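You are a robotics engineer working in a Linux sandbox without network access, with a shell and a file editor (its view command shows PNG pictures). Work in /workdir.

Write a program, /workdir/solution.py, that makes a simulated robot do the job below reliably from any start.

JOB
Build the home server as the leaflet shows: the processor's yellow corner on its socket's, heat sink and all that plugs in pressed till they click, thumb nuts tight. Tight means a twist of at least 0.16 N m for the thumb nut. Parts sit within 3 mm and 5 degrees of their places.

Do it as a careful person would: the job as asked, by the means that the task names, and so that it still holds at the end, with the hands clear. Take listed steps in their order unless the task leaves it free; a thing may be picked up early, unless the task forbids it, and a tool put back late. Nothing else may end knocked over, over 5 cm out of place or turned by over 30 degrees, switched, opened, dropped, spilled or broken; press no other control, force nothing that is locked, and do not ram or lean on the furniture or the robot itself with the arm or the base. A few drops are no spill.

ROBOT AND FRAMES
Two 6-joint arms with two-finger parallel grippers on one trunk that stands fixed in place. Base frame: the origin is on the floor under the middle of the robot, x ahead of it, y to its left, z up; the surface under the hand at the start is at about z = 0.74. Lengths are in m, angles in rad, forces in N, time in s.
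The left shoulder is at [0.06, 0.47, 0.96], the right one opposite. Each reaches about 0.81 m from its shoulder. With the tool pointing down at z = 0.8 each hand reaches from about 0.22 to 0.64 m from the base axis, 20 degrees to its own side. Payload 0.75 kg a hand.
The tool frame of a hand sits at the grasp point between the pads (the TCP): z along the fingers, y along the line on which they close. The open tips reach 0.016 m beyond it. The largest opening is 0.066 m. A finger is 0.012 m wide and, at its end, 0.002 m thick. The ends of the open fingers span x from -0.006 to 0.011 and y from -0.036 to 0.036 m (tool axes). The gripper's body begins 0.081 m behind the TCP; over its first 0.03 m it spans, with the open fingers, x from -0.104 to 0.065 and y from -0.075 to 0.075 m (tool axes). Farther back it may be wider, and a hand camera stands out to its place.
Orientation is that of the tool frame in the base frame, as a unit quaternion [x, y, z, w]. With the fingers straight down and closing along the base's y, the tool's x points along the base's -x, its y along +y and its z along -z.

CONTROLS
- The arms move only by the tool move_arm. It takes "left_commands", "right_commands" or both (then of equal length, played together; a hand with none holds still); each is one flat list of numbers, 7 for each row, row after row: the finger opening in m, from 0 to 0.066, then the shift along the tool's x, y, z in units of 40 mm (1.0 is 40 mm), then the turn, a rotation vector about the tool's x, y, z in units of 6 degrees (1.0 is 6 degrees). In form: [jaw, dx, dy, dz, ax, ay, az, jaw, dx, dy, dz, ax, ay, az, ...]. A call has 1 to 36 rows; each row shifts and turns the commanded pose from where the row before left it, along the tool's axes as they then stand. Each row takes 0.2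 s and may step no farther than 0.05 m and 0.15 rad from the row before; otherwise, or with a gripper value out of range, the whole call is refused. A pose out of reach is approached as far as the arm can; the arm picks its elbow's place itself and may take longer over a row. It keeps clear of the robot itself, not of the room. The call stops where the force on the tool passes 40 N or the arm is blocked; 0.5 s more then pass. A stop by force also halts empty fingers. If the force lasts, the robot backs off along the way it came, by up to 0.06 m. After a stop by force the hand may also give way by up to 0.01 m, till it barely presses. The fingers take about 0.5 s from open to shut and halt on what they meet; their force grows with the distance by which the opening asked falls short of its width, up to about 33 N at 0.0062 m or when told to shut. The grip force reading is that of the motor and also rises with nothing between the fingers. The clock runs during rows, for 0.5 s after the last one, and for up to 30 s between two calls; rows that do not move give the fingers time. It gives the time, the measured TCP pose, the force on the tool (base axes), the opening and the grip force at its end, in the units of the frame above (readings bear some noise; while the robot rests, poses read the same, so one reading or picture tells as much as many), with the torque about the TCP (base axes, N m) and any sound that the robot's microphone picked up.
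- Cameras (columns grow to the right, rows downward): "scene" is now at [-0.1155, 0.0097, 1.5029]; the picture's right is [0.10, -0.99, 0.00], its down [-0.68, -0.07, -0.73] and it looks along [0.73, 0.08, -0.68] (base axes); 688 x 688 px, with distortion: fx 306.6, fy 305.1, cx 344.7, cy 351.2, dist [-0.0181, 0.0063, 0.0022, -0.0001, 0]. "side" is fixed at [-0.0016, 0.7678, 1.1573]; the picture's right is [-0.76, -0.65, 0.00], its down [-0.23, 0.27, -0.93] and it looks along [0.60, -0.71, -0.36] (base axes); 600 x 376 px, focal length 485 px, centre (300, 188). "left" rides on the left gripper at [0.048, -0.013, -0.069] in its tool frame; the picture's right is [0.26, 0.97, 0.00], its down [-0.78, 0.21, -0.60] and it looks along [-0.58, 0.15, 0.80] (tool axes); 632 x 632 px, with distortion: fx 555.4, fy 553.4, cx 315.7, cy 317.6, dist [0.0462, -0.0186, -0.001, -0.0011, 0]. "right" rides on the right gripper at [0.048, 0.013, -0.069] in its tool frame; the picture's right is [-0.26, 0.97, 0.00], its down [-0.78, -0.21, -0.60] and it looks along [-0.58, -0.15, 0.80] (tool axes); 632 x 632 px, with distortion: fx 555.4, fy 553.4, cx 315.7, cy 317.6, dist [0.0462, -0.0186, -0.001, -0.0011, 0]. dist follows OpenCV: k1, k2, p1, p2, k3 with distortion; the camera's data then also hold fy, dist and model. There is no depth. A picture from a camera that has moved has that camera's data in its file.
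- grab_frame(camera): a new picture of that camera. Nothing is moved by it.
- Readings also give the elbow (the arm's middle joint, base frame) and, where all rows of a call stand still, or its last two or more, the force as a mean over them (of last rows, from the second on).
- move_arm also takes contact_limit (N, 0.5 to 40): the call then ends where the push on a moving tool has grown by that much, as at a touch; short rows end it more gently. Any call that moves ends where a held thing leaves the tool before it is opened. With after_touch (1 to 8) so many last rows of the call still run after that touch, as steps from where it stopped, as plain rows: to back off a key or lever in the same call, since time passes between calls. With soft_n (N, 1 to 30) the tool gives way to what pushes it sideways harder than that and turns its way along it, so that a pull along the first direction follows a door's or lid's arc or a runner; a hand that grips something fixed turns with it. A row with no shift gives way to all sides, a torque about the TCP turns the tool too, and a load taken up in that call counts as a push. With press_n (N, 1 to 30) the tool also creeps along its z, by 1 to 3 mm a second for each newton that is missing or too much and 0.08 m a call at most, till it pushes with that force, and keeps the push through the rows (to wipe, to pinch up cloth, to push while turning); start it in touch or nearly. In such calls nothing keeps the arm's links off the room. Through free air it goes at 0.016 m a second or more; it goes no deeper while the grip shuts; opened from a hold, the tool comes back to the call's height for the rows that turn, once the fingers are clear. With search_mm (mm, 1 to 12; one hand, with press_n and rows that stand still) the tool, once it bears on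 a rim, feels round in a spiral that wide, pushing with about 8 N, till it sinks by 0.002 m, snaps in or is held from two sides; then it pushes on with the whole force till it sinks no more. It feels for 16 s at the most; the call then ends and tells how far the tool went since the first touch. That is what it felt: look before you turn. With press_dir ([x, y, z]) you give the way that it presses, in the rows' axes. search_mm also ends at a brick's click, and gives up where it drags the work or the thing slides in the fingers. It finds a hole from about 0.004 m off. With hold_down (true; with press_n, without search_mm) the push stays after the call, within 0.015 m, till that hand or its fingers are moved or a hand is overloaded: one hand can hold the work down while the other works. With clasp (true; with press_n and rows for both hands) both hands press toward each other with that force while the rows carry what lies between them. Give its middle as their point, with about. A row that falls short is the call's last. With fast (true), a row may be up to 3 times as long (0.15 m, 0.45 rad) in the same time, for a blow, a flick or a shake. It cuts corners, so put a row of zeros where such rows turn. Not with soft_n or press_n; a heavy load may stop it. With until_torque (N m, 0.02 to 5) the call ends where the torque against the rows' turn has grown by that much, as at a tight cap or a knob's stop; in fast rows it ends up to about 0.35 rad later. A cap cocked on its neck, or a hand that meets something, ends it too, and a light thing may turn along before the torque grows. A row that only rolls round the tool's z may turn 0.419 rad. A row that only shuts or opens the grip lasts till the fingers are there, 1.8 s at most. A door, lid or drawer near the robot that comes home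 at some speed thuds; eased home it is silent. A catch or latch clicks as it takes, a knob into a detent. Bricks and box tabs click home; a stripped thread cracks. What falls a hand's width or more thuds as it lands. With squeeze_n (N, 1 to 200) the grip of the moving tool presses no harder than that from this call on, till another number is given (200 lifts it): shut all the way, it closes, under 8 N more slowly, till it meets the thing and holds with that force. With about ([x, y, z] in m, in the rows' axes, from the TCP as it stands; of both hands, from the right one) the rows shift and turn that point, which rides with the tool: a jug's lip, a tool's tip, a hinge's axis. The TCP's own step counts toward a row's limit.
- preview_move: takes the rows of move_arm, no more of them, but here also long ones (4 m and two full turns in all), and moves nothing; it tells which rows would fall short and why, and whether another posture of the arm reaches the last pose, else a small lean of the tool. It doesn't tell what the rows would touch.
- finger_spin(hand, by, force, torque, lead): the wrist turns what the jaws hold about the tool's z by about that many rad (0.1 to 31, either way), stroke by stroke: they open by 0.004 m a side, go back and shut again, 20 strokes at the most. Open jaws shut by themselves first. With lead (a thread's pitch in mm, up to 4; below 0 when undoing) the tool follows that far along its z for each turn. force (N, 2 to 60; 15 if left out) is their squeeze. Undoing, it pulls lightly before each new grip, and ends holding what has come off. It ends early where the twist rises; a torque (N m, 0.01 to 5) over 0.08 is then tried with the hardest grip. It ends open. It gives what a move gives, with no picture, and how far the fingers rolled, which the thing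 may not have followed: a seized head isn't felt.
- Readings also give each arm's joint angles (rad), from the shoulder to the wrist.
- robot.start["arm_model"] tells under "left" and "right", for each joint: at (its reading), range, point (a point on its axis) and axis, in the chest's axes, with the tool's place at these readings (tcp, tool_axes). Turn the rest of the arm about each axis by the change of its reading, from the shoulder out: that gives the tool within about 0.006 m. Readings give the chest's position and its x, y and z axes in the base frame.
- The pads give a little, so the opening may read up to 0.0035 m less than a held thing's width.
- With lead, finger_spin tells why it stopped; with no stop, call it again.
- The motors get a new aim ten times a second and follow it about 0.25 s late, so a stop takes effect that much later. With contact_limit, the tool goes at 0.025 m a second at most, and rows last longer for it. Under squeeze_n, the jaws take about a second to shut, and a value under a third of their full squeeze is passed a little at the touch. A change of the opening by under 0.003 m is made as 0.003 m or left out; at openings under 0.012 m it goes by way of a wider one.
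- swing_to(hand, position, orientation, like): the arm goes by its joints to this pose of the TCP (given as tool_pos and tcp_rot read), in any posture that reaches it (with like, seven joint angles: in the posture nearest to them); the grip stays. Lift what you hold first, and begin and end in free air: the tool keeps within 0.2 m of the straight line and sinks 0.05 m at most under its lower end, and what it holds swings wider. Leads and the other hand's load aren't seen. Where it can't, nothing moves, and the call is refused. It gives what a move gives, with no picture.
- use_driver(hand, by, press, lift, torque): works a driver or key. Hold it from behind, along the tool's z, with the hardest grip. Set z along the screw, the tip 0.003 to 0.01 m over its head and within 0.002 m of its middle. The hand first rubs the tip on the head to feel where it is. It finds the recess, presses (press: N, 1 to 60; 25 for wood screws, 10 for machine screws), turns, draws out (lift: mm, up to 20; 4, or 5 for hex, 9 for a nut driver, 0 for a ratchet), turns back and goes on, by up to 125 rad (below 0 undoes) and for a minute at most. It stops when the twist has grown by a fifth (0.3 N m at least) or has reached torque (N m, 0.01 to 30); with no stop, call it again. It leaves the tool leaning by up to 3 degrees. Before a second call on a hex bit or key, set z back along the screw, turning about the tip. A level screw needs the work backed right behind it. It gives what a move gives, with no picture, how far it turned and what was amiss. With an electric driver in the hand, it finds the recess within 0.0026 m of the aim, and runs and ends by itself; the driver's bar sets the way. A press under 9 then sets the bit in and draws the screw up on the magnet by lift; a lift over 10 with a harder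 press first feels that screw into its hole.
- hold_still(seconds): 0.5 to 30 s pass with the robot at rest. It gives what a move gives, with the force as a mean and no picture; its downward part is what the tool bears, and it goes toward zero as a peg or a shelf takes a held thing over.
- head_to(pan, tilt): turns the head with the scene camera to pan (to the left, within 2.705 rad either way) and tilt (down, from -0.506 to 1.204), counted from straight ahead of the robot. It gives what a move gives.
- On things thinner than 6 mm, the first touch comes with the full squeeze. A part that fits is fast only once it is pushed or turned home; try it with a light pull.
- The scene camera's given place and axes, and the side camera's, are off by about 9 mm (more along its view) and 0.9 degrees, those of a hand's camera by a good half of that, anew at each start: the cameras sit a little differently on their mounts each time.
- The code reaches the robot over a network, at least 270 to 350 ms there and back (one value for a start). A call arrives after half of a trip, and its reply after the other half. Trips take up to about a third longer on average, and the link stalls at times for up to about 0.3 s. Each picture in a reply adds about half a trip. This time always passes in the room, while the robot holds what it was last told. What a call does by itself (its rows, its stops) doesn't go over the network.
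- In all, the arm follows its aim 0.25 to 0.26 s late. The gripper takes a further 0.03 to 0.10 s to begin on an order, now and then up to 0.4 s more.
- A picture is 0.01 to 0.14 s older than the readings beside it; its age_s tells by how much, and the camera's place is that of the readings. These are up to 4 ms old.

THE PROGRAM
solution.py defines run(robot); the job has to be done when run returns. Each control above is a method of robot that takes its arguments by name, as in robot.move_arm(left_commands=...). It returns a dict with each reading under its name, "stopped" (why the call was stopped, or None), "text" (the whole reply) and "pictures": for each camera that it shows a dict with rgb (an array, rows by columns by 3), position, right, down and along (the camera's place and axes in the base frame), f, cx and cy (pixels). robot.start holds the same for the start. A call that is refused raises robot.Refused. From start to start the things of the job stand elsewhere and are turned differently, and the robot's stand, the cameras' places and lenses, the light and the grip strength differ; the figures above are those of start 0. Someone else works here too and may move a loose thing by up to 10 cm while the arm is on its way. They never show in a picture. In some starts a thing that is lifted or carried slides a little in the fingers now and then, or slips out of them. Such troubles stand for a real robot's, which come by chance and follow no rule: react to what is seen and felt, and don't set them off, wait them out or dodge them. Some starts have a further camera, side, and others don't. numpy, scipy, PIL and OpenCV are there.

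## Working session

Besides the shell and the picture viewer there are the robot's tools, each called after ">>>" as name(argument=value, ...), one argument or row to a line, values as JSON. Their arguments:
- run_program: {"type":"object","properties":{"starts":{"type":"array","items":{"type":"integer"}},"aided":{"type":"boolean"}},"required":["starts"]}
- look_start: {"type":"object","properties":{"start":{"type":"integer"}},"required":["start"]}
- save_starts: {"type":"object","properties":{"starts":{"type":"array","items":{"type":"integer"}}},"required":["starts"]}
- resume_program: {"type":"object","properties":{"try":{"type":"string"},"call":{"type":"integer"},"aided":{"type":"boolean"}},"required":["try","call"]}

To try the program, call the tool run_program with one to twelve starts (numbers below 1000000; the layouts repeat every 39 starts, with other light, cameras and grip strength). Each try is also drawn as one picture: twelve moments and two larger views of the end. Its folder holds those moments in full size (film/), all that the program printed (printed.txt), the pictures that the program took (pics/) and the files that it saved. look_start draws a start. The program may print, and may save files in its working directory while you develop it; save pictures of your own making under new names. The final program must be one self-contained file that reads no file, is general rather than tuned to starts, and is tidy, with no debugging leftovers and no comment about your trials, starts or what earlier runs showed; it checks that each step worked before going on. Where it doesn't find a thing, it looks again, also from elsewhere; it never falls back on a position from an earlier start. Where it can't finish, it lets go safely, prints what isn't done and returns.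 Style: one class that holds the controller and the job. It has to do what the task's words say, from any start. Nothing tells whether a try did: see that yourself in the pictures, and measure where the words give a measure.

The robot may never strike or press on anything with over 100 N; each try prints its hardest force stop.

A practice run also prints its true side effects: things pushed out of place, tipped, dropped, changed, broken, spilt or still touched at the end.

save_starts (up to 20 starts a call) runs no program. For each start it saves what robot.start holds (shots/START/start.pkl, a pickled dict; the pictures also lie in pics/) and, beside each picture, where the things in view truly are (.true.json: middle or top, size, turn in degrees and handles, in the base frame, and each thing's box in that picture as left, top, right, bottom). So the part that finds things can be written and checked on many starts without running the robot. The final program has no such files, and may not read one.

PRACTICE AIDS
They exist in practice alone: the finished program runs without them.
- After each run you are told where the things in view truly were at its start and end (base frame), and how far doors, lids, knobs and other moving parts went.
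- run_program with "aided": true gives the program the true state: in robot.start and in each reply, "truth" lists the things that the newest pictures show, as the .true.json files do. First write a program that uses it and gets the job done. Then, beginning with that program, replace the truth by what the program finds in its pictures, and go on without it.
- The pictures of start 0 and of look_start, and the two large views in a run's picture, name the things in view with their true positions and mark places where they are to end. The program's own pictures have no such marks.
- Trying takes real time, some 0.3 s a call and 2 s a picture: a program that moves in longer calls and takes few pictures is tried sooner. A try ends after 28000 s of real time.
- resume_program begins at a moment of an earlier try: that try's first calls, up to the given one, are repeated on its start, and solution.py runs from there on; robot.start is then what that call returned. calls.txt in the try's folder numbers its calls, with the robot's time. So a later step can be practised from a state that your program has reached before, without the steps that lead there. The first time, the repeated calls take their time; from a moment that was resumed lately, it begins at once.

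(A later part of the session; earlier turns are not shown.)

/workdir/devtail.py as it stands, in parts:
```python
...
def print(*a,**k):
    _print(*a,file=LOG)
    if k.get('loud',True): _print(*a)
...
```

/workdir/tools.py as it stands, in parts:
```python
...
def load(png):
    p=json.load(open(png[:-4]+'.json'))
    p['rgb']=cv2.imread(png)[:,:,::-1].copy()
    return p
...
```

```bash
cd /workdir && cat src/70_job.py; cat build.py devtail.py e10.py pr.sh ed.py tools.py
```

```text
    # ------------------------------------------------------------ the thumb nuts

    def roll(self, side, opening, angle, step=0.41, **options):
        """Sets the fingers, then rolls the tool about its own axis till its last joint reads angle."""
        self.jaw[side] = opening
        by = self.aim[side][5] - angle
        count = int(abs(by) / step) + 1
        rows = [opening, 0, 0, 0, 0, 0, 0] + [opening, 0, 0, 0, 0, 0, by / count / (6 * DEG)] * count
        reply = self.call("move_arm", **{f"{side}_commands": rows}, **options)
        self.aim[side] = self.angles[side] + self.sag[side] if reply["stopped"] else np.r_[self.aim[side][:5], angle]
        self.asked[side] = np.r_[self.asked[side][:5], self.angles[side][5]]
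        return reply

    def centre_on(self, side, name):
        """Puts the open fingers evenly round a nut on its post, with their tips just clear of the cover."""
        axes = rot("z", yaw_of(self.where(side) @ frame(axes=DOWN))) @ DOWN
        self.settle(side, frame(self.goal_of(name)[:3, 3] + 0.0198 * UP, axes), height=1.2 * MM, tries=3)

    def twist_of(self, side, name):
        """The torque that a nut bears: what a short turn takes with it in the fingers, less what it takes without."""
        self.roll(side, NUT_OPENING, 0.5)
        self.see(self.look(other(side)), "chassis", [spread_of((1.5, 1.5, 0, 0, 0, 0.5))], 0.33)
        self.centre_on(side, name)
        idle = self.roll(side, NUT_OPENING, 0.3, 0.08)[f"{side}_moment"][2]
        return self.roll(side, 0, -0.02, 0.08)[f"{side}_moment"][2] - idle

    def screw_down(self, side, name):
        """Turns a nut down its post, stroke by stroke, till it is tight."""
        for stroke in range(13):
            self.roll(side, NUT_OPENING, 2.8)
            self.centre_on(side, name)
            stopped = self.roll(side, 0, -2.8, 0.41 if stroke < 4 else 0.17, until_torque=0.2)["stopped"]
            if self.gap[side] < 0.018:
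                raise Trouble(f"the {name} is not on its post")
            if stopped and self.twist_of(side, name) >= TIGHT:
                self.set_jaw(side, NUT_OPENING)
                self.believe(name, self.bound[name][1], spread_of((0.4, 0.4, 2, 0.5, 0.5, 1)), "chassis")
                return
        raise Trouble(f"the {name} does not get tight")

    def pass_over(self, name):
        """Lays a nut on the front of the cover, where the right hand can take it."""
        if not self.held["left"]:
            self.park("right")
            across = np.clip(self.where("chassis")[1, 3] / MM, -55, 55)
            self.fetch("left", name, "chassis", spot((across, -68, 130)))
        self.set_down("left", name)

    # ------------------------------------------------------------ the job

    def fit(self, name):
        """Takes a part from wherever it is to its seat and makes it fast."""
        side, kind = hand_for(name), kind_of(name)
        if kind == "nut" and side == "right" and self.parent[name] not in ("chassis", side):
            self.pass_over(name)
        if kind in REACH:
            self.park(other(side))
        else:
            self.watch(other(side), name)
        if not self.held[side]:
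            self.fetch(side, name, "chassis", spot(PARTS[name]["seat"]))
        self.heard = ""
        if not self.entered(name):
            self.carry_over(side, name)
            self.enter(side, name)
        elif kind in REACH:
            self.watch(other(side), name)
        fast = True
        if kind == "tube":
            self.run_down(side, name)
        elif kind == "cover":
            self.push(side, name, 3, by=self.rise_of(name))
            self.push(side, name, 6)
        elif kind == "nut":
            self.push(side, name, 3, 1.5)
        elif kind != "processor":
            fast = self.press_home(side, name)
        self.let_go(side, name)
        if kind == "nut":
            self.screw_down(side, name)
        self.lift(side, 0.035)
        seated = self.sits(other(side), name)
        if not fast:
            raise Trouble(f"the {name} has not clicked")
        if not (seated or "snap" in self.heard or self.sits(side, name)):
            raise Trouble(f"the {name} does not sit in its place")
        self.believe(name, spot(PARTS[name]["seat"]), spread_of((0.4, 0.4, 0.2, 0.2, 0.2, 0.4)), "chassis")
        self.fitted.add(name)
        self.nested.update({name} - {"clear cover"})

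    def withdraw(self, side):
        """Takes a hand up and away from whatever it touches; a part that it has lost is expected back in its tray."""
        self.relax(side)
        name = self.held[side]
        if name:
            try:
                self.check_hold(side)
            except Trouble:
                self.held[side] = None
                self.believe(name, spot(PARTS[name]["home"]), spread_of((2, 2, 0.5, 1, 1, 2)), PARTS[name]["on"])
        if self.held[side] and self.entered(name):
            self.let_go(side, name)
        if not self.held[side] and self.jaw[side] == 0:
            self.set_jaw(side, self.gap[side] + 0.012)
        if self.where(side)[2, 3] < TABLE_Z + 0.22:
            if self.held[side]:
                self.lift(side, 0.05)
            else:
                self.back_off(side)

    def regroup(self, name):
        """Gets the hands free after a mishap and finds the chassis and a part anew."""
        for side in SIDES:
            self.withdraw(side)
        for side in SIDES:
            self.park(side)
        self.locate(self.look("scene"), "chassis", 0.3)
        self.find("right" if self.held["left"] else "left", "chassis")
        self.sought = {"chassis"}
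        if name and name not in self.held.values():
            side = hand_for(name) if self.parent[name] == "chassis" else SIDES[TRAYS.index(self.parent[name])]
            self.park(other(side))
            self.find(side, name)
            self.sought.add(name)

    def persist(self, step, name=None):
        """Does a step of the job; after a mishap it looks again and takes the step up from there."""
        self.sought = set()
        for attempt in range(5):
            try:
                if attempt:
                    self.regroup(name)
                return step()
            except Trouble as trouble:
                print(f"Trouble: {trouble}")
        raise Trouble(f"the {name} could not be fitted" if name else "the trays could not be put back")

    def install(self, names):
        if not any(self.held.values()):
            self.stage(names)
        self.fit(names[0])

    def give_up(self):
        """Lays down whatever the hands hold and takes them clear."""
        for side in SIDES:
            try:
                self.withdraw(side)
                name = self.held[side]
                if name:
                    self.bound[name] = PARTS[name]["on"], spot(PARTS[name]["home"])
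                    self.set_down(side, name)
                self.park(side)
            except (Trouble, self.robot.Refused) as trouble:
                print(f"The {side} hand could not be cleared: {trouble}")

    def build(self):
        names = [name for name in PARTS if name not in self.fitted]
        try:
            self.survey()
            while names:
                self.persist(lambda: self.install(names), names[0])
                names.pop(0)
            self.persist(self.tidy_up)
            for side in SIDES:
                self.park(side)
            print("The server is built.")
        except (Trouble, self.robot.Refused) as trouble:
            self.give_up()
            print(f"Stopped: {trouble}. Not done: {', '.join(names) or 'tidying up'}.")


def run(robot):
    ServerBuilder(robot).build()
import sys,glob
s=''.join(open(f).read() for f in sorted(glob.glob('/workdir/src/*.py')))
open('/workdir/core.py','w').write(s)
if len(sys.argv)>1 and sys.argv[1]!='final':
    s+='\n\n'+open('/workdir/devtail.py').read()+'\n\n'+open('/workdir/'+sys.argv[1]).read()
if len(sys.argv)>2: s+='\nRESUME=%r\n'%glob.glob('/workdir/runs/%03d_start%s/c%03d.pkl'%(int(sys.argv[2]),sys.argv[3],int(sys.argv[4])))[0]
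if len(sys.argv)>1: open('/workdir/solution.py','w').write(s); compile(s,'solution.py','exec')
import pickle, time, sys, traceback
sys.path.insert(0,'/workdir')
np.set_printoptions(suppress=True,precision=1,linewidth=200)
def mm(v): return np.array2string(np.asarray(v)/UNITS[:len(v)],precision=1,floatmode='fixed').replace('\n','')
LOG=open('dev.txt','w',buffering=1)
_print=print
def print(*a,**k):
    _print(*a,file=LOG)
    if k.get('loud',True): _print(*a)
class Spy:
    def __init__(s,r): s.r=r; s.start=r.start; s.Refused=r.Refused; s.n=0; s.truth=r.start.get('truth'); s.log=[]; s.t=0
    def __getattr__(s,k):
        f=getattr(s.r,k)
        def g(**a):
            s.n+=1; r=f(**a)
            if r.get('truth'): s.truth=r['truth']
            if 't' in r: s.t=r['t']
            s.last={x:y for x,y in r.items() if x not in('pictures','truth')}
            s.log.append((k,a,s.last))
            if r.get('stopped'): print('   !call',s.n,k,r['stopped'][:130],loud='torque' not in r['stopped'])
            if r.get('heard'): print('   !heard',s.n,str(r['heard'])[:100],loud='snap' not in str(r['heard']))
            return r
        return g
class Dev(ServerBuilder):
    keep=True
    def __init__(s,robot):
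        s.np=0; s.t0=time.time(); s.pic=None
        if 'RESUME' in globals():
            s.robot=Spy(robot); st,n,s.robot.start=pickle.load(open(RESUME,'rb')); s.__dict__.update(st); s.robot.n=n; s.cache={}; s.note(robot.start)
        else: super().__init__(Spy(robot))
    def mark(s,tag=''):
        pickle.dump((s.state(),s.robot.n,{k:v for k,v in s.robot.start.items() if k!='pictures'}),open('c%03d.pkl'%s.robot.n,'wb')); s.say('MARK',tag)
    def say(s,*a,loud=False): print('[%d t%.0f r%.0f]'%(s.robot.n,s.robot.t,time.time()-s.t0),*a,loud=loud)
    def state(s): return {k:v for k,v in s.__dict__.items() if k not in('robot','cache','pic','t0','stand_')}
    def look(s,camera):
        pic=super().look(camera); s.np+=1; pic['n']=s.np
        pic['show']=(255*(pic['rgb']/255.)**0.65).astype(np.uint8)
        if s.keep:
            st=s.state(); st['cov']=st['cov'].astype(np.float32); st.pop('stand')
            pickle.dump(({**{k:v for k,v in pic.items() if k not in('show','rgb','hidden')},'jpg':cv2.imencode('.jpg',pic['rgb'],[1,97])[1],'hid':cv2.imencode('.png',pic['hidden'])[1] if 'hidden' in pic else None},st,s.robot.truth),open('p%03d.pkl'%s.np,'wb'))
        cv2.imwrite('o%03d.jpg'%s.np,pic['show'][:,:,::-1],[1,80])
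        return pic
    def match(s,pic,name,extra=0.0):
        f=super().match(pic,name,extra)
        s.say(' pic',pic['n'],pic['camera'][:5],name,'share %.2f count %d'%(f['share'],f['count']),'move',mm(f['move']))
        return f
    def accept(s,f):
        super().accept(f); pic=s.pic
        if 'edges' in f:
            for (u,v),h in zip(pixels(pic,carry(f['pose'],f['edges']['points'])),f['hit']): cv2.circle(pic['show'],(int(u*16),int(v*16)),12,(0,255,255) if h>0.4 else (255,0,0),-1,cv2.LINE_AA,4)
            cv2.imwrite('o%03d.jpg'%pic['n'],pic['show'][:,:,::-1],[1,80])
    def see(s,pic,*a,**k): s.pic=pic; return super().see(pic,*a,**k)
    def hunt(s,pic,name,*a,**k):
        s.pic=pic; old=s.where(name) if name in s.value else None; r=super().hunt(pic,name,*a,**k)
        s.say('HUNT',pic['n'],name,r,mm(apart(s.where(name),old)) if r and old is not None else '',loud=bool(r and old is not None and norm(apart(s.where(name),old)[:2])>0.012)); return r
    def settle(s,side,goal,*a,**k):
        n=s.robot.n; e=apart(goal,s.where(side)); r=super().settle(side,goal,*a,**k)
        s.say(' settle',s.robot.n-n,mm(e),'->',mm(apart(goal,s.where(side))))
        return r
    def bear(s,side,pose,point,force,**k):
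        r=super().bear(side,pose,point,force,**k); force=force[0]
        s.say(' bear',np.asarray(force),'F',np.array(r.get(side+'_mean force')),s.rel(s.held[side]) if s.held[side] else mm(apart(s.where(side),pose)),'gap %.1f'%(s.gap[side]*1e3))
        return r
    def route(s,*a):
        r=super().route(*a)
        if r[0]>0.2: s.say(' TRAVEL risk %.2f'%r[0])
        return r
    def strain(s,side,point,force):
        if point is PINCH: s.say('  haul',side,'pull',force[:2],'F',s.force[side],'gap %.1f'%(s.gap[side]*1e3),'at',mm(carry(s.where(side),PINCH)))
        return super().strain(side,point,force)
    def choose_holds(s,sides,name,path,o):
        c,g=super().choose_holds(sides,name,path,o); s.say('HOLD',name,c,'of',len(path),*['%s %s tilt %.0f'%(x,mm(T[:3,3]),np.arccos(-T[2,2])/DEG) for x,T in g.items()],'goal',mm(path[-1][:2,3]),'%.1f'%(yaw_of(path[-1])/DEG)); return c,g
    def choose_grip(s,side,name,place):
        r=super().choose_grip(side,name,place); s.say('GRIP',side,name,'merit %.2f'%r[0],mm(r[1][:3,3]),'tilt %.0f'%(np.arccos(-r[1][2,2])/DEG)); return r
    def shove(s,name,*goal):
        s.mark('shove '+name); super().shove(name,*goal); s.pos(name)
    def install(s,names):
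        s.mark('install '+names[0]); super().install(names); s.tr(names[0])
    def tidy_up(s): s.mark('tidy'); super().tidy_up()
    def regroup(s,name): s.say('REGROUP',name,loud=True); s.mark('regroup'); super().regroup(name)
    def survey(s):
        if not s.home: super().survey()
        s.say('edge %.3f'%s.table_edge); s.pos('chassis','parts tray','cover tray','clear cover'); s.calib()
    def sits(s,camera,name):
        r=super().sits(camera,name); s.say('SITS',name,r,s.rel(name)); return r
    def screw_down(s,side,name): s.mark('screw '+name); super().screw_down(side,name)
    def roll(s,side,opening,angle,*a,**k):
        r=super().roll(side,opening,angle,*a,**k)
        s.say(' roll jaw %.0f to %.2f q6 %.3f Mz %.2f gap %.1f'%(opening*1e3,angle,s.angles[side][5],r[side+'_moment'][2],s.gap[side]*1e3),'stop' if r['stopped'] else ''); return r
    def twist_of(s,side,name):
        r=super().twist_of(side,name); s.say('TWIST %.2f'%r,name); return r
    def pos(s,*names):
        for n in names: T=s.where(n); s.say('POS',n,mm(T[:3,3]),'yaw %.1f tilt %.1f'%(yaw_of(T)/DEG,np.arccos(min(T[2,2],1))/DEG))
    def calib(s):
        for side in SIDES:
            sd=np.sqrt(np.diag(s.cov)); s.say(side,'joints',s.value[side+' joints']/DEG,'sd',np.round(sd[s.index[side+' joints']]/DEG,2).tolist(),'eye',mm(s.value[side+' camera'][:3,3]))
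    def rel(s,name): return mm(untwist(inv(s.goal_of(name))@s.where(name)))
    def tr(s,name):
        T=s.robot.truth or []; ch=[t for t in T if t['name']=='server chassis']
        for t in T:
            if t['name'] in name and ch: s.say('   truth',t['name'],t['yaw'],t['tilt'],'in chassis',mm(carry(inv(lying(*ch[0]['centre'][:2],ch[0]['yaw']*DEG)),t['centre'])))
    def end(s): pickle.dump(s.robot.log,open('log.pkl','wb')); s.say('end',loud=True)
def run(robot):
    d=Dev(robot)
    try: experiment(d)
    except Exception: print(traceback.format_exc())
    d.end()
def experiment(d): d.build()
#!/bin/bash
# pr.sh RUN START [from-pattern] [exclude-pattern]
d=/workdir/runs/$(printf %03d $1)_start$2; f=$d/dev.txt; [ -f $f ] || f=$d/printed.txt
sed -n "/${3:-.}/,\$p" $f | grep -Ev "${4:-zzzz}" | sed 's/ sd \[[^]]*\]//; s/  */ /g; s/\[ /[/g; s/ t[0-9]* r[0-9]*\]/]/; s/ share//; s/ count / /' | cut -c1-150
def sub(f,a,b,n=1):
    f=f if '.' in f else {'g':'src/10_geom.py','a':'src/20_arm.py','m':'src/30_models.py','v':'src/40_vision.py','c':'src/50_class.py','p':'src/60_parts.py'}[f]
    s=open(f).read(); assert s.count(a)>=1,(f,a); assert n==0 or s.count(a)==1,('many',a); open(f,'w').write(s.replace(a,b))
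def redef(f,name,new):
    """replace the function/method called name"""
    import re
    f=f if '.' in f else {'g':'src/10_geom.py','a':'src/20_arm.py','m':'src/30_models.py','v':'src/40_vision.py','c':'src/50_class.py','p':'src/60_parts.py'}[f]
    L=open(f).read().split('\n'); i=[k for k,l in enumerate(L) if re.match(r'\s*def %s\('%name,l)]; assert len(i)==1,(name,i); i=i[0]
    ind=len(L[i])-len(L[i].lstrip()); j=i+1
    while j<len(L) and (not L[j].strip() or len(L[j])-len(L[j].lstrip())>ind): j+=1
    while not L[j-1].strip(): j-=1
    L[i:j]=new.strip('\n').split('\n') if new.strip() else []
    if not new.strip():
        while i<len(L)-1 and not L[i].strip(): del L[i]
    open(f,'w').write('\n'.join(L))
import numpy as np, cv2, json, pickle, glob, os
def load(png):
    p=json.load(open(png[:-4]+'.json'))
    p['rgb']=cv2.imread(png)[:,:,::-1].copy()
    return p
def camT(p):
    Rm=np.c_[p['right'],p['down'],p['along']]
    u,_,vt=np.linalg.svd(Rm)
    T=np.eye(4); T[:3,:3]=u@vt; T[:3,3]=p['position']; return T
def proj(p,P,T=None):
    T=camT(p) if T is None else T
    Q=(np.asarray(P,float)-T[:3,3])@T[:3,:3]
    x=Q[...,0]/Q[...,2]; y=Q[...,1]/Q[...,2]
    k1,k2,p1,p2,k3=p.get('dist',[0]*5)
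    r2=x*x+y*y; s=1+r2*(k1+r2*(k2+r2*k3))
    xd=x*s+2*p1*x*y+p2*(r2+2*x*x); yd=y*s+p1*(r2+2*y*y)+2*p2*x*y
    return np.stack([p['f']*xd+p['cx'],p.get('fy',p['f'])*yd+p['cy']],-1)
def rays(p,uv):
    K=np.array([[p['f'],0,p['cx']],[0,p.get('fy',p['f']),p['cy']],[0,0,1]])
    n=cv2.undistortPoints(np.asarray(uv,float).reshape(-1,1,2),K,np.array(p.get('dist',[0]*5),float)).reshape(-1,2)
    return np.c_[n,np.ones(len(n))]
def onplane(p,uv,z,T=None):
    T=camT(p) if T is None else T
    d=rays(p,uv)@T[:3,:3].T
    return T[:3,3]+d*((z-T[2,3])/d[:,2])[:,None]
def top(p,z,x0,x1,y0,y1,res,T=None):
    xs=np.arange(x1,x0,-res); ys=np.arange(y1,y0,-res)
    X,Y=np.meshgrid(xs,ys,indexing='ij')
    uv=proj(p,np.stack([X,Y,np.full_like(X,z)],-1),T).astype(np.float32)
    return cv2.remap(p['rgb'],uv[...,0],uv[...,1],cv2.INTER_CUBIC)
def save(name,rgb): cv2.imwrite('/workdir/v/'+name+'.png',np.ascontiguousarray(rgb[:,:,::-1]))
def grid(ims,n):
    h=max(i.shape[0] for i in ims); w=max(i.shape[1] for i in ims)
    ims=[np.pad(i,((0,h-i.shape[0]),(0,w-i.shape[1]),(0,0))) for i in ims]
    while len(ims)%n: ims.append(np.zeros_like(ims[0]))
    return np.vstack([np.hstack(ims[i:i+n]) for i in range(0,len(ims),n)])
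def rd(run): return glob.glob('/workdir/runs/%03d_start%s'%(run if isinstance(run,tuple) else (run,'*')))[0]
def ov(run,ns,k=0.7,per=3,name='a'): save(name,cv2.resize(grid([lab(cv2.imread(rd(run)+'/o%03d.jpg'%n)[:,:,::-1],n) for n in ns],per),None,fx=k,fy=k,interpolation=cv2.INTER_AREA))
def pk(run,n):
    pic,st,T=pickle.load(open(rd(run)+f'/p{n:03d}.pkl','rb'))
    if 'jpg' in pic:
        import core
        pic['rgb']=cv2.imdecode(pic['jpg'],1); st['cov']=st['cov'].astype(float); st['stand']=core.skin(core.STAND,15)
        if pic['hid'] is not None: pic['hidden']=cv2.imdecode(pic['hid'],0)
    return pic,st,T
def lab(im,t):
    im=im.copy(); cv2.putText(im,str(t),(5,22),0,0.7,(255,255,0),2); return im
def bright(im,g=0.7): return (255*(im/255.)**g).astype(np.uint8)
def crop(im,x,y,w,h,k,g=0.5):
    c=cv2.resize(bright(im[y:y+h,x:x+w],g),None,fx=k,fy=k,interpolation=cv2.INTER_CUBIC)
    for u in range((x+19)//20*20,x+w,20): cv2.putText(c,str(u),(int((u-x+.5)*k),10),0,0.35,(255,255,0)); cv2.line(c,(int((u-x+.5)*k),0),(int((u-x+.5)*k),14),(255,255,0))
    for v in range((y+19)//20*20,y+h,20): cv2.putText(c,str(v),(0,int((v-y+.5)*k)),0,0.35,(255,255,0)); cv2.line(c,(0,int((v-y+.5)*k)),(14,int((v-y+.5)*k)),(255,255,0))
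    return c
def plan(p,T,z,x0,x1,y0,y1,res=0.25,g=0.6,step=10):
    """view of plane z (mm, body frame; T = camera in body) with a mm grid"""
    xs=np.arange(x0,x1,res); ys=np.arange(y1,y0,-res)
    X,Y=np.meshgrid(xs,ys)
    uv=proj(p,np.stack([X,Y,np.full_like(X,z)],-1)/1000,T).astype(np.float32)
    im=bright(cv2.remap(p['rgb'],uv[...,0],uv[...,1],cv2.INTER_CUBIC),g)
    for x in range(int(np.ceil(x0/step))*step,int(x1),step):
        u=int(round((x-x0)/res)); cv2.putText(im,str(x),(u-8,10),0,0.33,(255,255,0))
        for y in range(int(np.ceil(y0/step))*step,int(y1),step):
            v=int(round((y1-y)/res)); cv2.drawMarker(im,(u,v),(255,0,0),0,3)
    for y in range(int(np.ceil(y0/step))*step,int(y1),step): cv2.putText(im,str(y),(0,int(round((y1-y)/res))+3),0,0.33,(255,255,0))
    return im
def restore(run,n):
    import core
    pic,st,T=pk(run,n); d=core.ServerBuilder.__new__(core.ServerBuilder); d.__dict__.update(st); d.cache={}
    return d,pic,T
def scatter(sets,title='',w=520,h=380):
    im=np.full((h,w,3),255,np.uint8); X=np.concatenate([s[0] for s in sets]); Y=np.concatenate([s[1] for s in sets])
    x0,x1,y0,y1=X.min(),X.max()+1e-9,Y.min(),Y.max()+1e-9
    px=lambda x:int(45+(x-x0)/(x1-x0)*(w-60)); py=lambda y:int(h-25-(y-y0)/(y1-y0)*(h-50))
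    for v in np.linspace(x0,x1,6): cv2.line(im,(px(v),0),(px(v),h),(220,)*3); cv2.putText(im,'%.3g'%v,(px(v)-15,h-8),0,0.4,(0,0,0))
    for v in np.linspace(y0,y1,6): cv2.line(im,(0,py(v)),(w,py(v)),(220,)*3); cv2.putText(im,'%.3g'%v,(2,py(v)),0,0.4,(0,0,0))
    for xs,ys,c in sets:
        for x,y in zip(xs,ys): cv2.circle(im,(px(x),py(y)),3,c,-1)
    cv2.putText(im,title,(w//2,15),0,0.5,(0,0,0)); return im
def overlay(p,f,g=0.6,k=1):
    import core
    im=cv2.resize(bright(p['rgb'],g),None,fx=k,fy=k,interpolation=cv2.INTER_CUBIC)
    if 'edges' in f:
        for (u,v),h in zip((core.pixels(p,core.carry(f['pose'],f['edges']['points']))+0.5)*k-0.5,f['hit']): cv2.circle(im,(int(u*16),int(v*16)),14,(0,255,255) if h>0.4 else (255,0,0),-1,cv2.LINE_AA,4)
    return im
def around(p,f,k=2,g=0.6,m=20,size=None):
    import core
    uv=core.pixels(p,core.carry(f['pose'],f['edges']['points'])); a=np.maximum(uv.min(0)-m,0).astype(int); b=(uv.max(0)+m).astype(int)
    if size: k=size/(b-a).max()
    return overlay(p,f,g,k)[int(a[1]*k):int(b[1]*k),int(a[0]*k):int(b[0]*k)]
def wire(p,blocks,pose,k=4,g=0.6,m=15,size=None,color=(0,255,255)):
    import core, itertools
    segs=[]
    for b in blocks:
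        if b['round']:
            c=(b['low']+b['high'])/2; r=(b['high']-b['low'])[0]/2; a=np.linspace(0,2*np.pi,25)
            for z in (b['low'][2],b['high'][2]): segs.append(np.c_[c[0]+r*np.cos(a),c[1]+r*np.sin(a),np.full(25,z)])
        else:
            C=np.array(list(itertools.product(*zip(b['low'],b['high']))))
            segs+=[np.linspace(C[i],C[j],5) for i in range(8) for j in range(i) if bin(i^j).count('1')==1]
    U=[core.pixels(p,core.carry(pose,s/1000)) for s in segs]; A=np.concatenate(U); h,w=p['rgb'].shape[:2]
    a=np.clip(A.min(0)-m,0,[w-40,h-40]).astype(int); b=np.clip(A.max(0)+m,a+30,[w,h]).astype(int)
    if size: k=size/(b-a).max()
    im=cv2.resize(bright(p['rgb'][a[1]:b[1],a[0]:b[0]],g),None,fx=k,fy=k,interpolation=cv2.INTER_CUBIC); raw=im.copy()
    for u in U: cv2.polylines(im,[(((u-a+0.5)*k-0.5)*16).astype(np.int32)],False,color,1,cv2.LINE_AA,4)
    return im,raw
```

```bash
cd /workdir && ./pr.sh 28 21 'MARK install far right thumb' | head -120; python3 -c "
import pickle,core,numpy as np
st,n,start=pickle.load(open('runs/028_start21/c575.pkl','rb'))
for s in core.SIDES:
    c=st['chain'][s]; print(s,c['axis'].round(2).tolist(), c['tool'][:3,2].round(2), c['limits'].round(2).tolist())
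"
```

```text
[575] MARK install far right thumb nut
[576] GRIP left far right thumb nut merit 0.72 [0.0 0.0 18.5] tilt 0
[578] pic 131 left parts tray 0.56 128 move [0.1 -1.8 -0.1 0.1 -0.0 -0.1]
[578] pic 131 left far right thumb nut 0.45 42 move [0.0 -0.0 0.0 0.0 0.0 -0.0]
[578] pic 131 left far right thumb nut 0.46 43 move [0.0 -0.0 0.2 0.3 0.0 -7.4]
[580] settle 2 [-5.1 -3.8 -29.0 0.1 0.3 -0.0] -> [1.6 0.4 1.4 -0.0 0.5 0.1]
[583] settle 2 [-2.0 2.0 -4.1 0.2 0.6 0.2] -> [-0.6 0.1 0.0 -0.5 -0.3 -0.2]
[587] pic 132 left chassis 0.53 172 move [0.1 -0.7 0.2 -0.0 -0.1 -0.0]
[587] pic 132 left far right thumb nut 0.46 30 move [0.2 -0.5 0.3 0.4 0.2 -0.0]
[587] pic 132 left far right thumb nut 0.44 28 move [0.0 0.2 -0.4 1.7 -1.1 0.2]
[589] settle 2 [5.7 -1.9 -9.5 -0.4 -0.1 0.4] -> [0.3 0.9 -1.4 -0.7 0.9 -0.0]
[590] bear [-0. -0. -2.] F [8.7 -15.2 3.1] [1.0 -0.7 1.9 0.4 -0.1 -0.1] gap 23.7
[594] GRIP right far right thumb nut merit 0.57 [0.0 0.0 18.5] tilt 0
[596] pic 133 right chassis 0.43 166 move [0.8 -0.9 -0.1 0.0 -0.1 -0.1]
[596] pic 133 right far right thumb nut 0.63 56 move [0.2 1.4 2.0 -0.2 0.3 2.4]
[598] settle 2 [2.8 1.2 -13.8 1.7 -0.6 2.0] -> [0.6 -0.0 -0.1 0.1 0.9 0.0]
[602] settle 3 [-1.8 -0.3 0.1 -0.1 -0.2 0.3] -> [-0.1 -0.7 -0.1 0.2 -1.0 -0.2]
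[607] pic 134 left chassis 0.81 157 move [0.1 0.5 -1.1 -0.0 0.1 0.1]
[608] pic 135 right chassis 0.53 95 move [-1.3 -1.4 0.9 -0.0 -0.0 -0.0]
[608] pic 135 right far right thumb nut 0.46 28 move [-0.7 -0.2 -0.6 -0.4 0.4 -0.2]
[608] pic 135 right far right thumb nut 0.40 25 move [-3.9 0.3 -2.9 -0.3 7.3 0.3]
[609] pic 136 left chassis 0.81 155 move [0.2 -0.0 -0.2 -0.0 0.0 0.0]
[609] pic 136 left far right thumb nut 0.23 8 move [0.0 -0.0 -0.0 -0.0 -0.1 -0.0]
[609] pic 136 left far right thumb nut 0.51 11 move [0.4 0.0 2.9 -0.1 2.8 -0.7]
[611] settle 2 [-3.2 3.4 -15.0 -2.0 3.1 1.6] -> [-0.8 0.1 -0.1 -1.0 -0.3 -0.2]
[612] pic 137 right chassis 0.52 98 move [-0.5 -0.5 0.6 -0.0 -0.0 -0.0]
[612] pic 137 right far right thumb nut 0.44 26 move [-0.3 0.2 -1.1 0.2 0.8 0.7]
[612] pic 137 right far right thumb nut 0.41 24 move [-1.9 0.2 -3.2 -0.1 2.4 0.3]
[613] pic 138 left chassis 0.81 151 move [-0.5 -0.1 -0.8 -0.0 0.1 0.0]
[613] pic 138 left far right thumb nut 0.53 11 move [-0.1 0.0 0.2 0.0 0.1 0.0]
[613] pic 138 left far right thumb nut 0.53 11 move [-0.3 -0.0 0.6 0.0 -1.1 -0.0]
[615] settle 2 [-0.5 1.8 -1.1 -1.1 0.3 -0.8] -> [-0.3 -0.2 0.2 -0.8 -0.4 0.2]
[616] bear [0. 0. 0.] F [-11.2 -7.2 -0.6] [-0.4 -1.0 8.1 -0.8 -0.4 -0.1] gap 23.0
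[617] bear [-0. -0. -4.] F [7.4 4.2 7.2] [-0.5 -0.9 8.0 -0.1 -0.3 -0.1] gap 22.7
[618] bear [1.5 0. -3. ] F [-7. -5.1 1.2] [-0.4 -0.9 7.9 0.3 -0.2 0.0] gap 22.7
[620] MARK screw far right thumb nut
[621] roll jaw 34 to 2.80 q6 -2.707 Mz -0.09 gap 34.9 
[626] settle 5 [-0.1 -1.2 -6.6 3.1 -4.0 -0.1] -> [7.6 -2.3 1.2 -0.7 -1.2 -1.0]
[627] roll jaw 0 to -2.80 q6 -2.281 Mz 0.12 gap 23.0 
[628] roll jaw 34 to 2.80 q6 -3.058 Mz -0.11 gap 34.2 
[633] settle 5 [8.2 -2.8 2.8 -0.6 -1.2 0.0] -> [-1.1 -7.9 0.1 -0.7 0.1 -0.3]
[634] roll jaw 0 to -2.80 q6 -2.964 Mz 0.10 gap 22.7 
[635] roll jaw 34 to 2.80 q6 -3.056 Mz -0.12 gap 33.9 
[640] settle 5 [-2.3 -7.3 -0.4 -0.7 -0.0 -0.0] -> [-2.8 -4.7 -2.1 0.6 -0.3 -0.2]
[641] roll jaw 0 to -2.80 q6 -2.953 Mz 0.14 gap 22.7 
[642] roll jaw 34 to 2.80 q6 -3.056 Mz -0.08 gap 33.9 
[647] settle 5 [-5.3 -4.1 -2.1 0.6 0.1 -0.0] -> [-0.9 1.0 -1.9 -0.1 -0.3 0.3]
[648] roll jaw 0 to -2.80 q6 -2.962 Mz 0.13 gap 23.4 
[649] roll jaw 34 to 2.80 q6 -3.054 Mz -0.12 gap 34.6 
[654] settle 5 [-1.0 2.7 -2.0 -0.5 -0.2 -0.0] -> [-0.4 2.7 -0.6 0.1 0.3 -0.3]
[655] roll jaw 0 to -2.80 q6 -2.925 Mz 0.15 gap 23.7 
[656] roll jaw 34 to 2.80 q6 -3.054 Mz -0.09 gap 33.6 
[661] settle 5 [2.0 0.7 0.4 0.2 0.3 0.0] -> [-2.1 -0.2 -7.6 -0.6 1.1 -0.2]
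[662] roll jaw 0 to -2.80 q6 -2.955 Mz 0.12 gap 23.7 
[663] roll jaw 34 to 2.80 q6 -3.049 Mz -0.12 gap 33.9 
[668] settle 5 [-2.9 -0.3 -5.2 -0.4 1.2 0.0] -> [-0.5 2.6 -3.3 0.7 0.7 -0.3]
[669] roll jaw 0 to -2.80 q6 -2.927 Mz 0.13 gap 23.7 
[670] roll jaw 34 to 2.80 q6 -3.058 Mz -0.05 gap 33.6 
[675] settle 5 [-2.1 2.8 -0.7 0.5 0.7 0.0] -> [1.2 -1.5 -2.0 0.2 0.4 -0.3]
[676] roll jaw 0 to -2.80 q6 -2.941 Mz 0.11 gap 23.0 
[677] roll jaw 34 to 2.80 q6 -3.053 Mz -0.11 gap 34.2 
[682] settle 5 [-0.2 -2.1 -0.8 -0.0 0.8 0.0] -> [-1.2 1.1 -3.5 0.4 0.7 -0.2]
[683] roll jaw 0 to -2.80 q6 -2.941 Mz 0.13 gap 23.0 
[684] roll jaw 34 to 2.80 q6 -3.054 Mz -0.08 gap 33.9 
[689] settle 5 [-1.1 1.2 -3.5 0.5 0.7 0.0] -> [1.3 1.2 -0.7 0.8 0.0 -0.3]
[690] roll jaw 0 to -2.80 q6 -2.930 Mz 0.12 gap 23.4 
[691] roll jaw 34 to 2.80 q6 -3.054 Mz -0.10 gap 34.2 
[696] settle 5 [0.7 0.5 3.5 0.7 0.0 -0.0] -> [1.4 -2.1 -5.2 0.2 -0.2 -0.3]
[697] roll jaw 0 to -2.80 q6 -2.936 Mz 0.09 gap 23.7 
[698] roll jaw 34 to 2.80 q6 -3.054 Mz -0.09 gap 33.9 
[703] settle 5 [-1.0 -1.5 -4.1 0.3 -0.1 -0.0] -> [4.4 0.7 2.8 0.8 -1.3 -0.3]
[704] roll jaw 0 to -2.80 q6 -2.937 Mz 0.16 gap 23.7 
[705] roll jaw 34 to 2.80 q6 -3.054 Mz -0.13 gap 33.6 
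[710] settle 5 [2.7 -0.2 -0.6 0.4 -0.8 -0.0] -> [0.5 -2.7 -7.2 0.0 -0.0 -0.4]
[711] roll jaw 0 to -2.80 q6 -2.927 Mz 0.10 gap 23.4 
Trouble: the far right thumb nut does not get tight
[711] REGROUP far right thumb nut
[711] MARK regroup
[718] pic 139 scene chassis 0.49 350 move [0.7 -0.2 0.7 -0.0 0.0 0.0]
[718] pic 139 scene chassis 0.49 353 move [0.7 -0.1 0.5 -0.0 0.0 0.1]
[718] pic 139 scene chassis 0.49 352 move [-0.0 -0.1 0.1 -0.0 0.0 0.0]
[718] pic 139 scene chassis 0.49 352 move [0.0 -20.4 -0.3 -0.0 0.0 0.1]
[718] pic 139 scene chassis 0.49 348 move [4.2 20.5 0.5 -0.0 0.0 2.6]
[718] pic 139 scene chassis 0.17 116 move [-2.5 0.7 -0.5 -0.0 -0.0 3.2]
[718] HUNT 139 chassis False 
[720] pic 140 left chassis 0.46 217 move [-1.0 0.6 0.6 0.0 -0.0 0.1]
[720] pic 140 left chassis 0.47 220 move [-0.9 0.5 0.6 -0.0 -0.0 0.1]
[720] pic 140 left chassis 0.47 224 move [-0.1 -0.1 0.1 -0.0 0.0 0.0]
[720] pic 140 left chassis 0.06 20 move [-3.3 -9.1 -0.2 -0.0 -0.1 -1.4]
[720] pic 140 left chassis 0.14 48 move [-3.1 2.0 -1.4 -0.1 0.0 -3.9]
[720] pic 140 left chassis 0.28 127 move [1.1 -20.8 0.2 -0.0 -0.1 2.5]
[720] HUNT 140 chassis False 
[723] pic 141 right chassis 0.46 199 move [-0.5 -0.2 -0.4 -0.0 -0.1 0.0]
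[723] pic 141 right chassis 0.47 208 move [-0.5 -0.2 -0.5 -0.1 -0.1 -0.0]
[723] pic 141 right chassis 0.47 206 move [0.0 -0.0 -0.1 -0.1 -0.1 -0.0]
[723] pic 141 right chassis 0.46 206 move [-3.8 11.1 -0.1 -0.1 -0.1 -7.4]
[723] pic 141 right chassis 0.47 200 move [4.5 5.9 0.0 0.1 -0.0 7.6]
[723] pic 141 right chassis 0.11 46 move [4.5 -3.7 -0.4 0.0 -0.1 7.3]
[723] HUNT 141 chassis False 
[723] pic 141 right far right thumb nut 0.66 71 move [0.6 0.4 1.4 1.8 2.4 -0.3]
[723] MARK install far right thumb nut
[723] GRIP right far right thumb nut merit 0.66 [0.0 0.0 18.5] tilt 0
[725] pic 142 right chassis 0.62 50 move [-0.1 -0.6 0.5 0.0 -0.0 -0.2]
[725] pic 142 right far right thumb nut 0.70 70 move [-1.1 0.1 -1.5 0.5 0.2 0.0]
[729] settle 4 [5.9 -14.8 -64.2 -0.4 0.5 -5.2] -> [6.2 4.8 -2.2 0.7 -0.5 -0.4]
[734] settle 4 [0.1 2.4 -16.9 -0.6 0.9 0.3] -> [-0.1 0.5 -0.0 -0.8 -0.6 -0.0]
[737] bear [1.5 0. -3. ] F [9. 6.4 11.6] [-1.0 1.5 5.8 -0.6 -0.4 -0.4] gap 22.7
[739] MARK screw far right thumb nut
[740] roll jaw 34 to 2.80 q6 -2.473 Mz -0.05 gap 35.2 
[745] settle 5 [-6.9 -7.9 -2.8 1.1 -1.4 -0.0] -> [5.1 2.5 -0.7 -1.2 -2.3 -1.0]
 !call 746 move_arm stopped in row 4 (right hand): the held thing left the tool; the commanded pose is now the measured one
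[746] roll jaw 0 to -2.80 q6 -1.403 Mz -0.06 gap 0.0 stop
Trouble: the far right thumb nut is not on its post
[746] REGROUP far right thumb nut
[746] MARK regroup
[753] pic 143 scene chassis 0.47 330 move [4.2 2.2 0.3 0.0 -0.0 -0.4]
[753] pic 143 scene chassis 0.47 330 move [4.2 2.3 0.1 0.0 -0.0 -0.5]
[753] pic 143 scene chassis 0.47 332 move [-0.0 0.2 -0.2 -0.0 0.0 -0.1]
[753] pic 143 scene chassis 0.48 331 move [-1.0 20.5 0.1 -0.0 0.0 2.5]
[753] pic 143 scene chassis 0.16 106 move [3.2 2.2 -0.2 -0.0 -0.0 -1.2]
left [[0.0, 0.0, -1.0], [0.27, 0.96, 0.0], [0.27, 0.96, 0.0], [-0.96, 0.27, -0.02], [0.27, 0.96, -0.0], [-0.96, 0.27, -0.02]] [ 0.96 -0.27  0.02] [[-2.98, 2.98], [-1.75, 1.15], [0.48, 3.04], [-2.0, 2.0], [0.3, 2.13], [-2.98, 2.98]]
right [[0.0, 0.0, 1.0], [-0.86, 0.52, 0.0], [-0.86, 0.52, 0.0], [0.51, 0.84, 0.18], [-0.86, 0.52, -0.0], [0.51, 0.84, 0.18]] [0.51 0.84 0.18] [[-2.98, 2.98], [-1.75, 1.15], [0.48, 3.04], [-2.0, 2.0], [0.3, 2.13], [-2.98, 2.98]]
```

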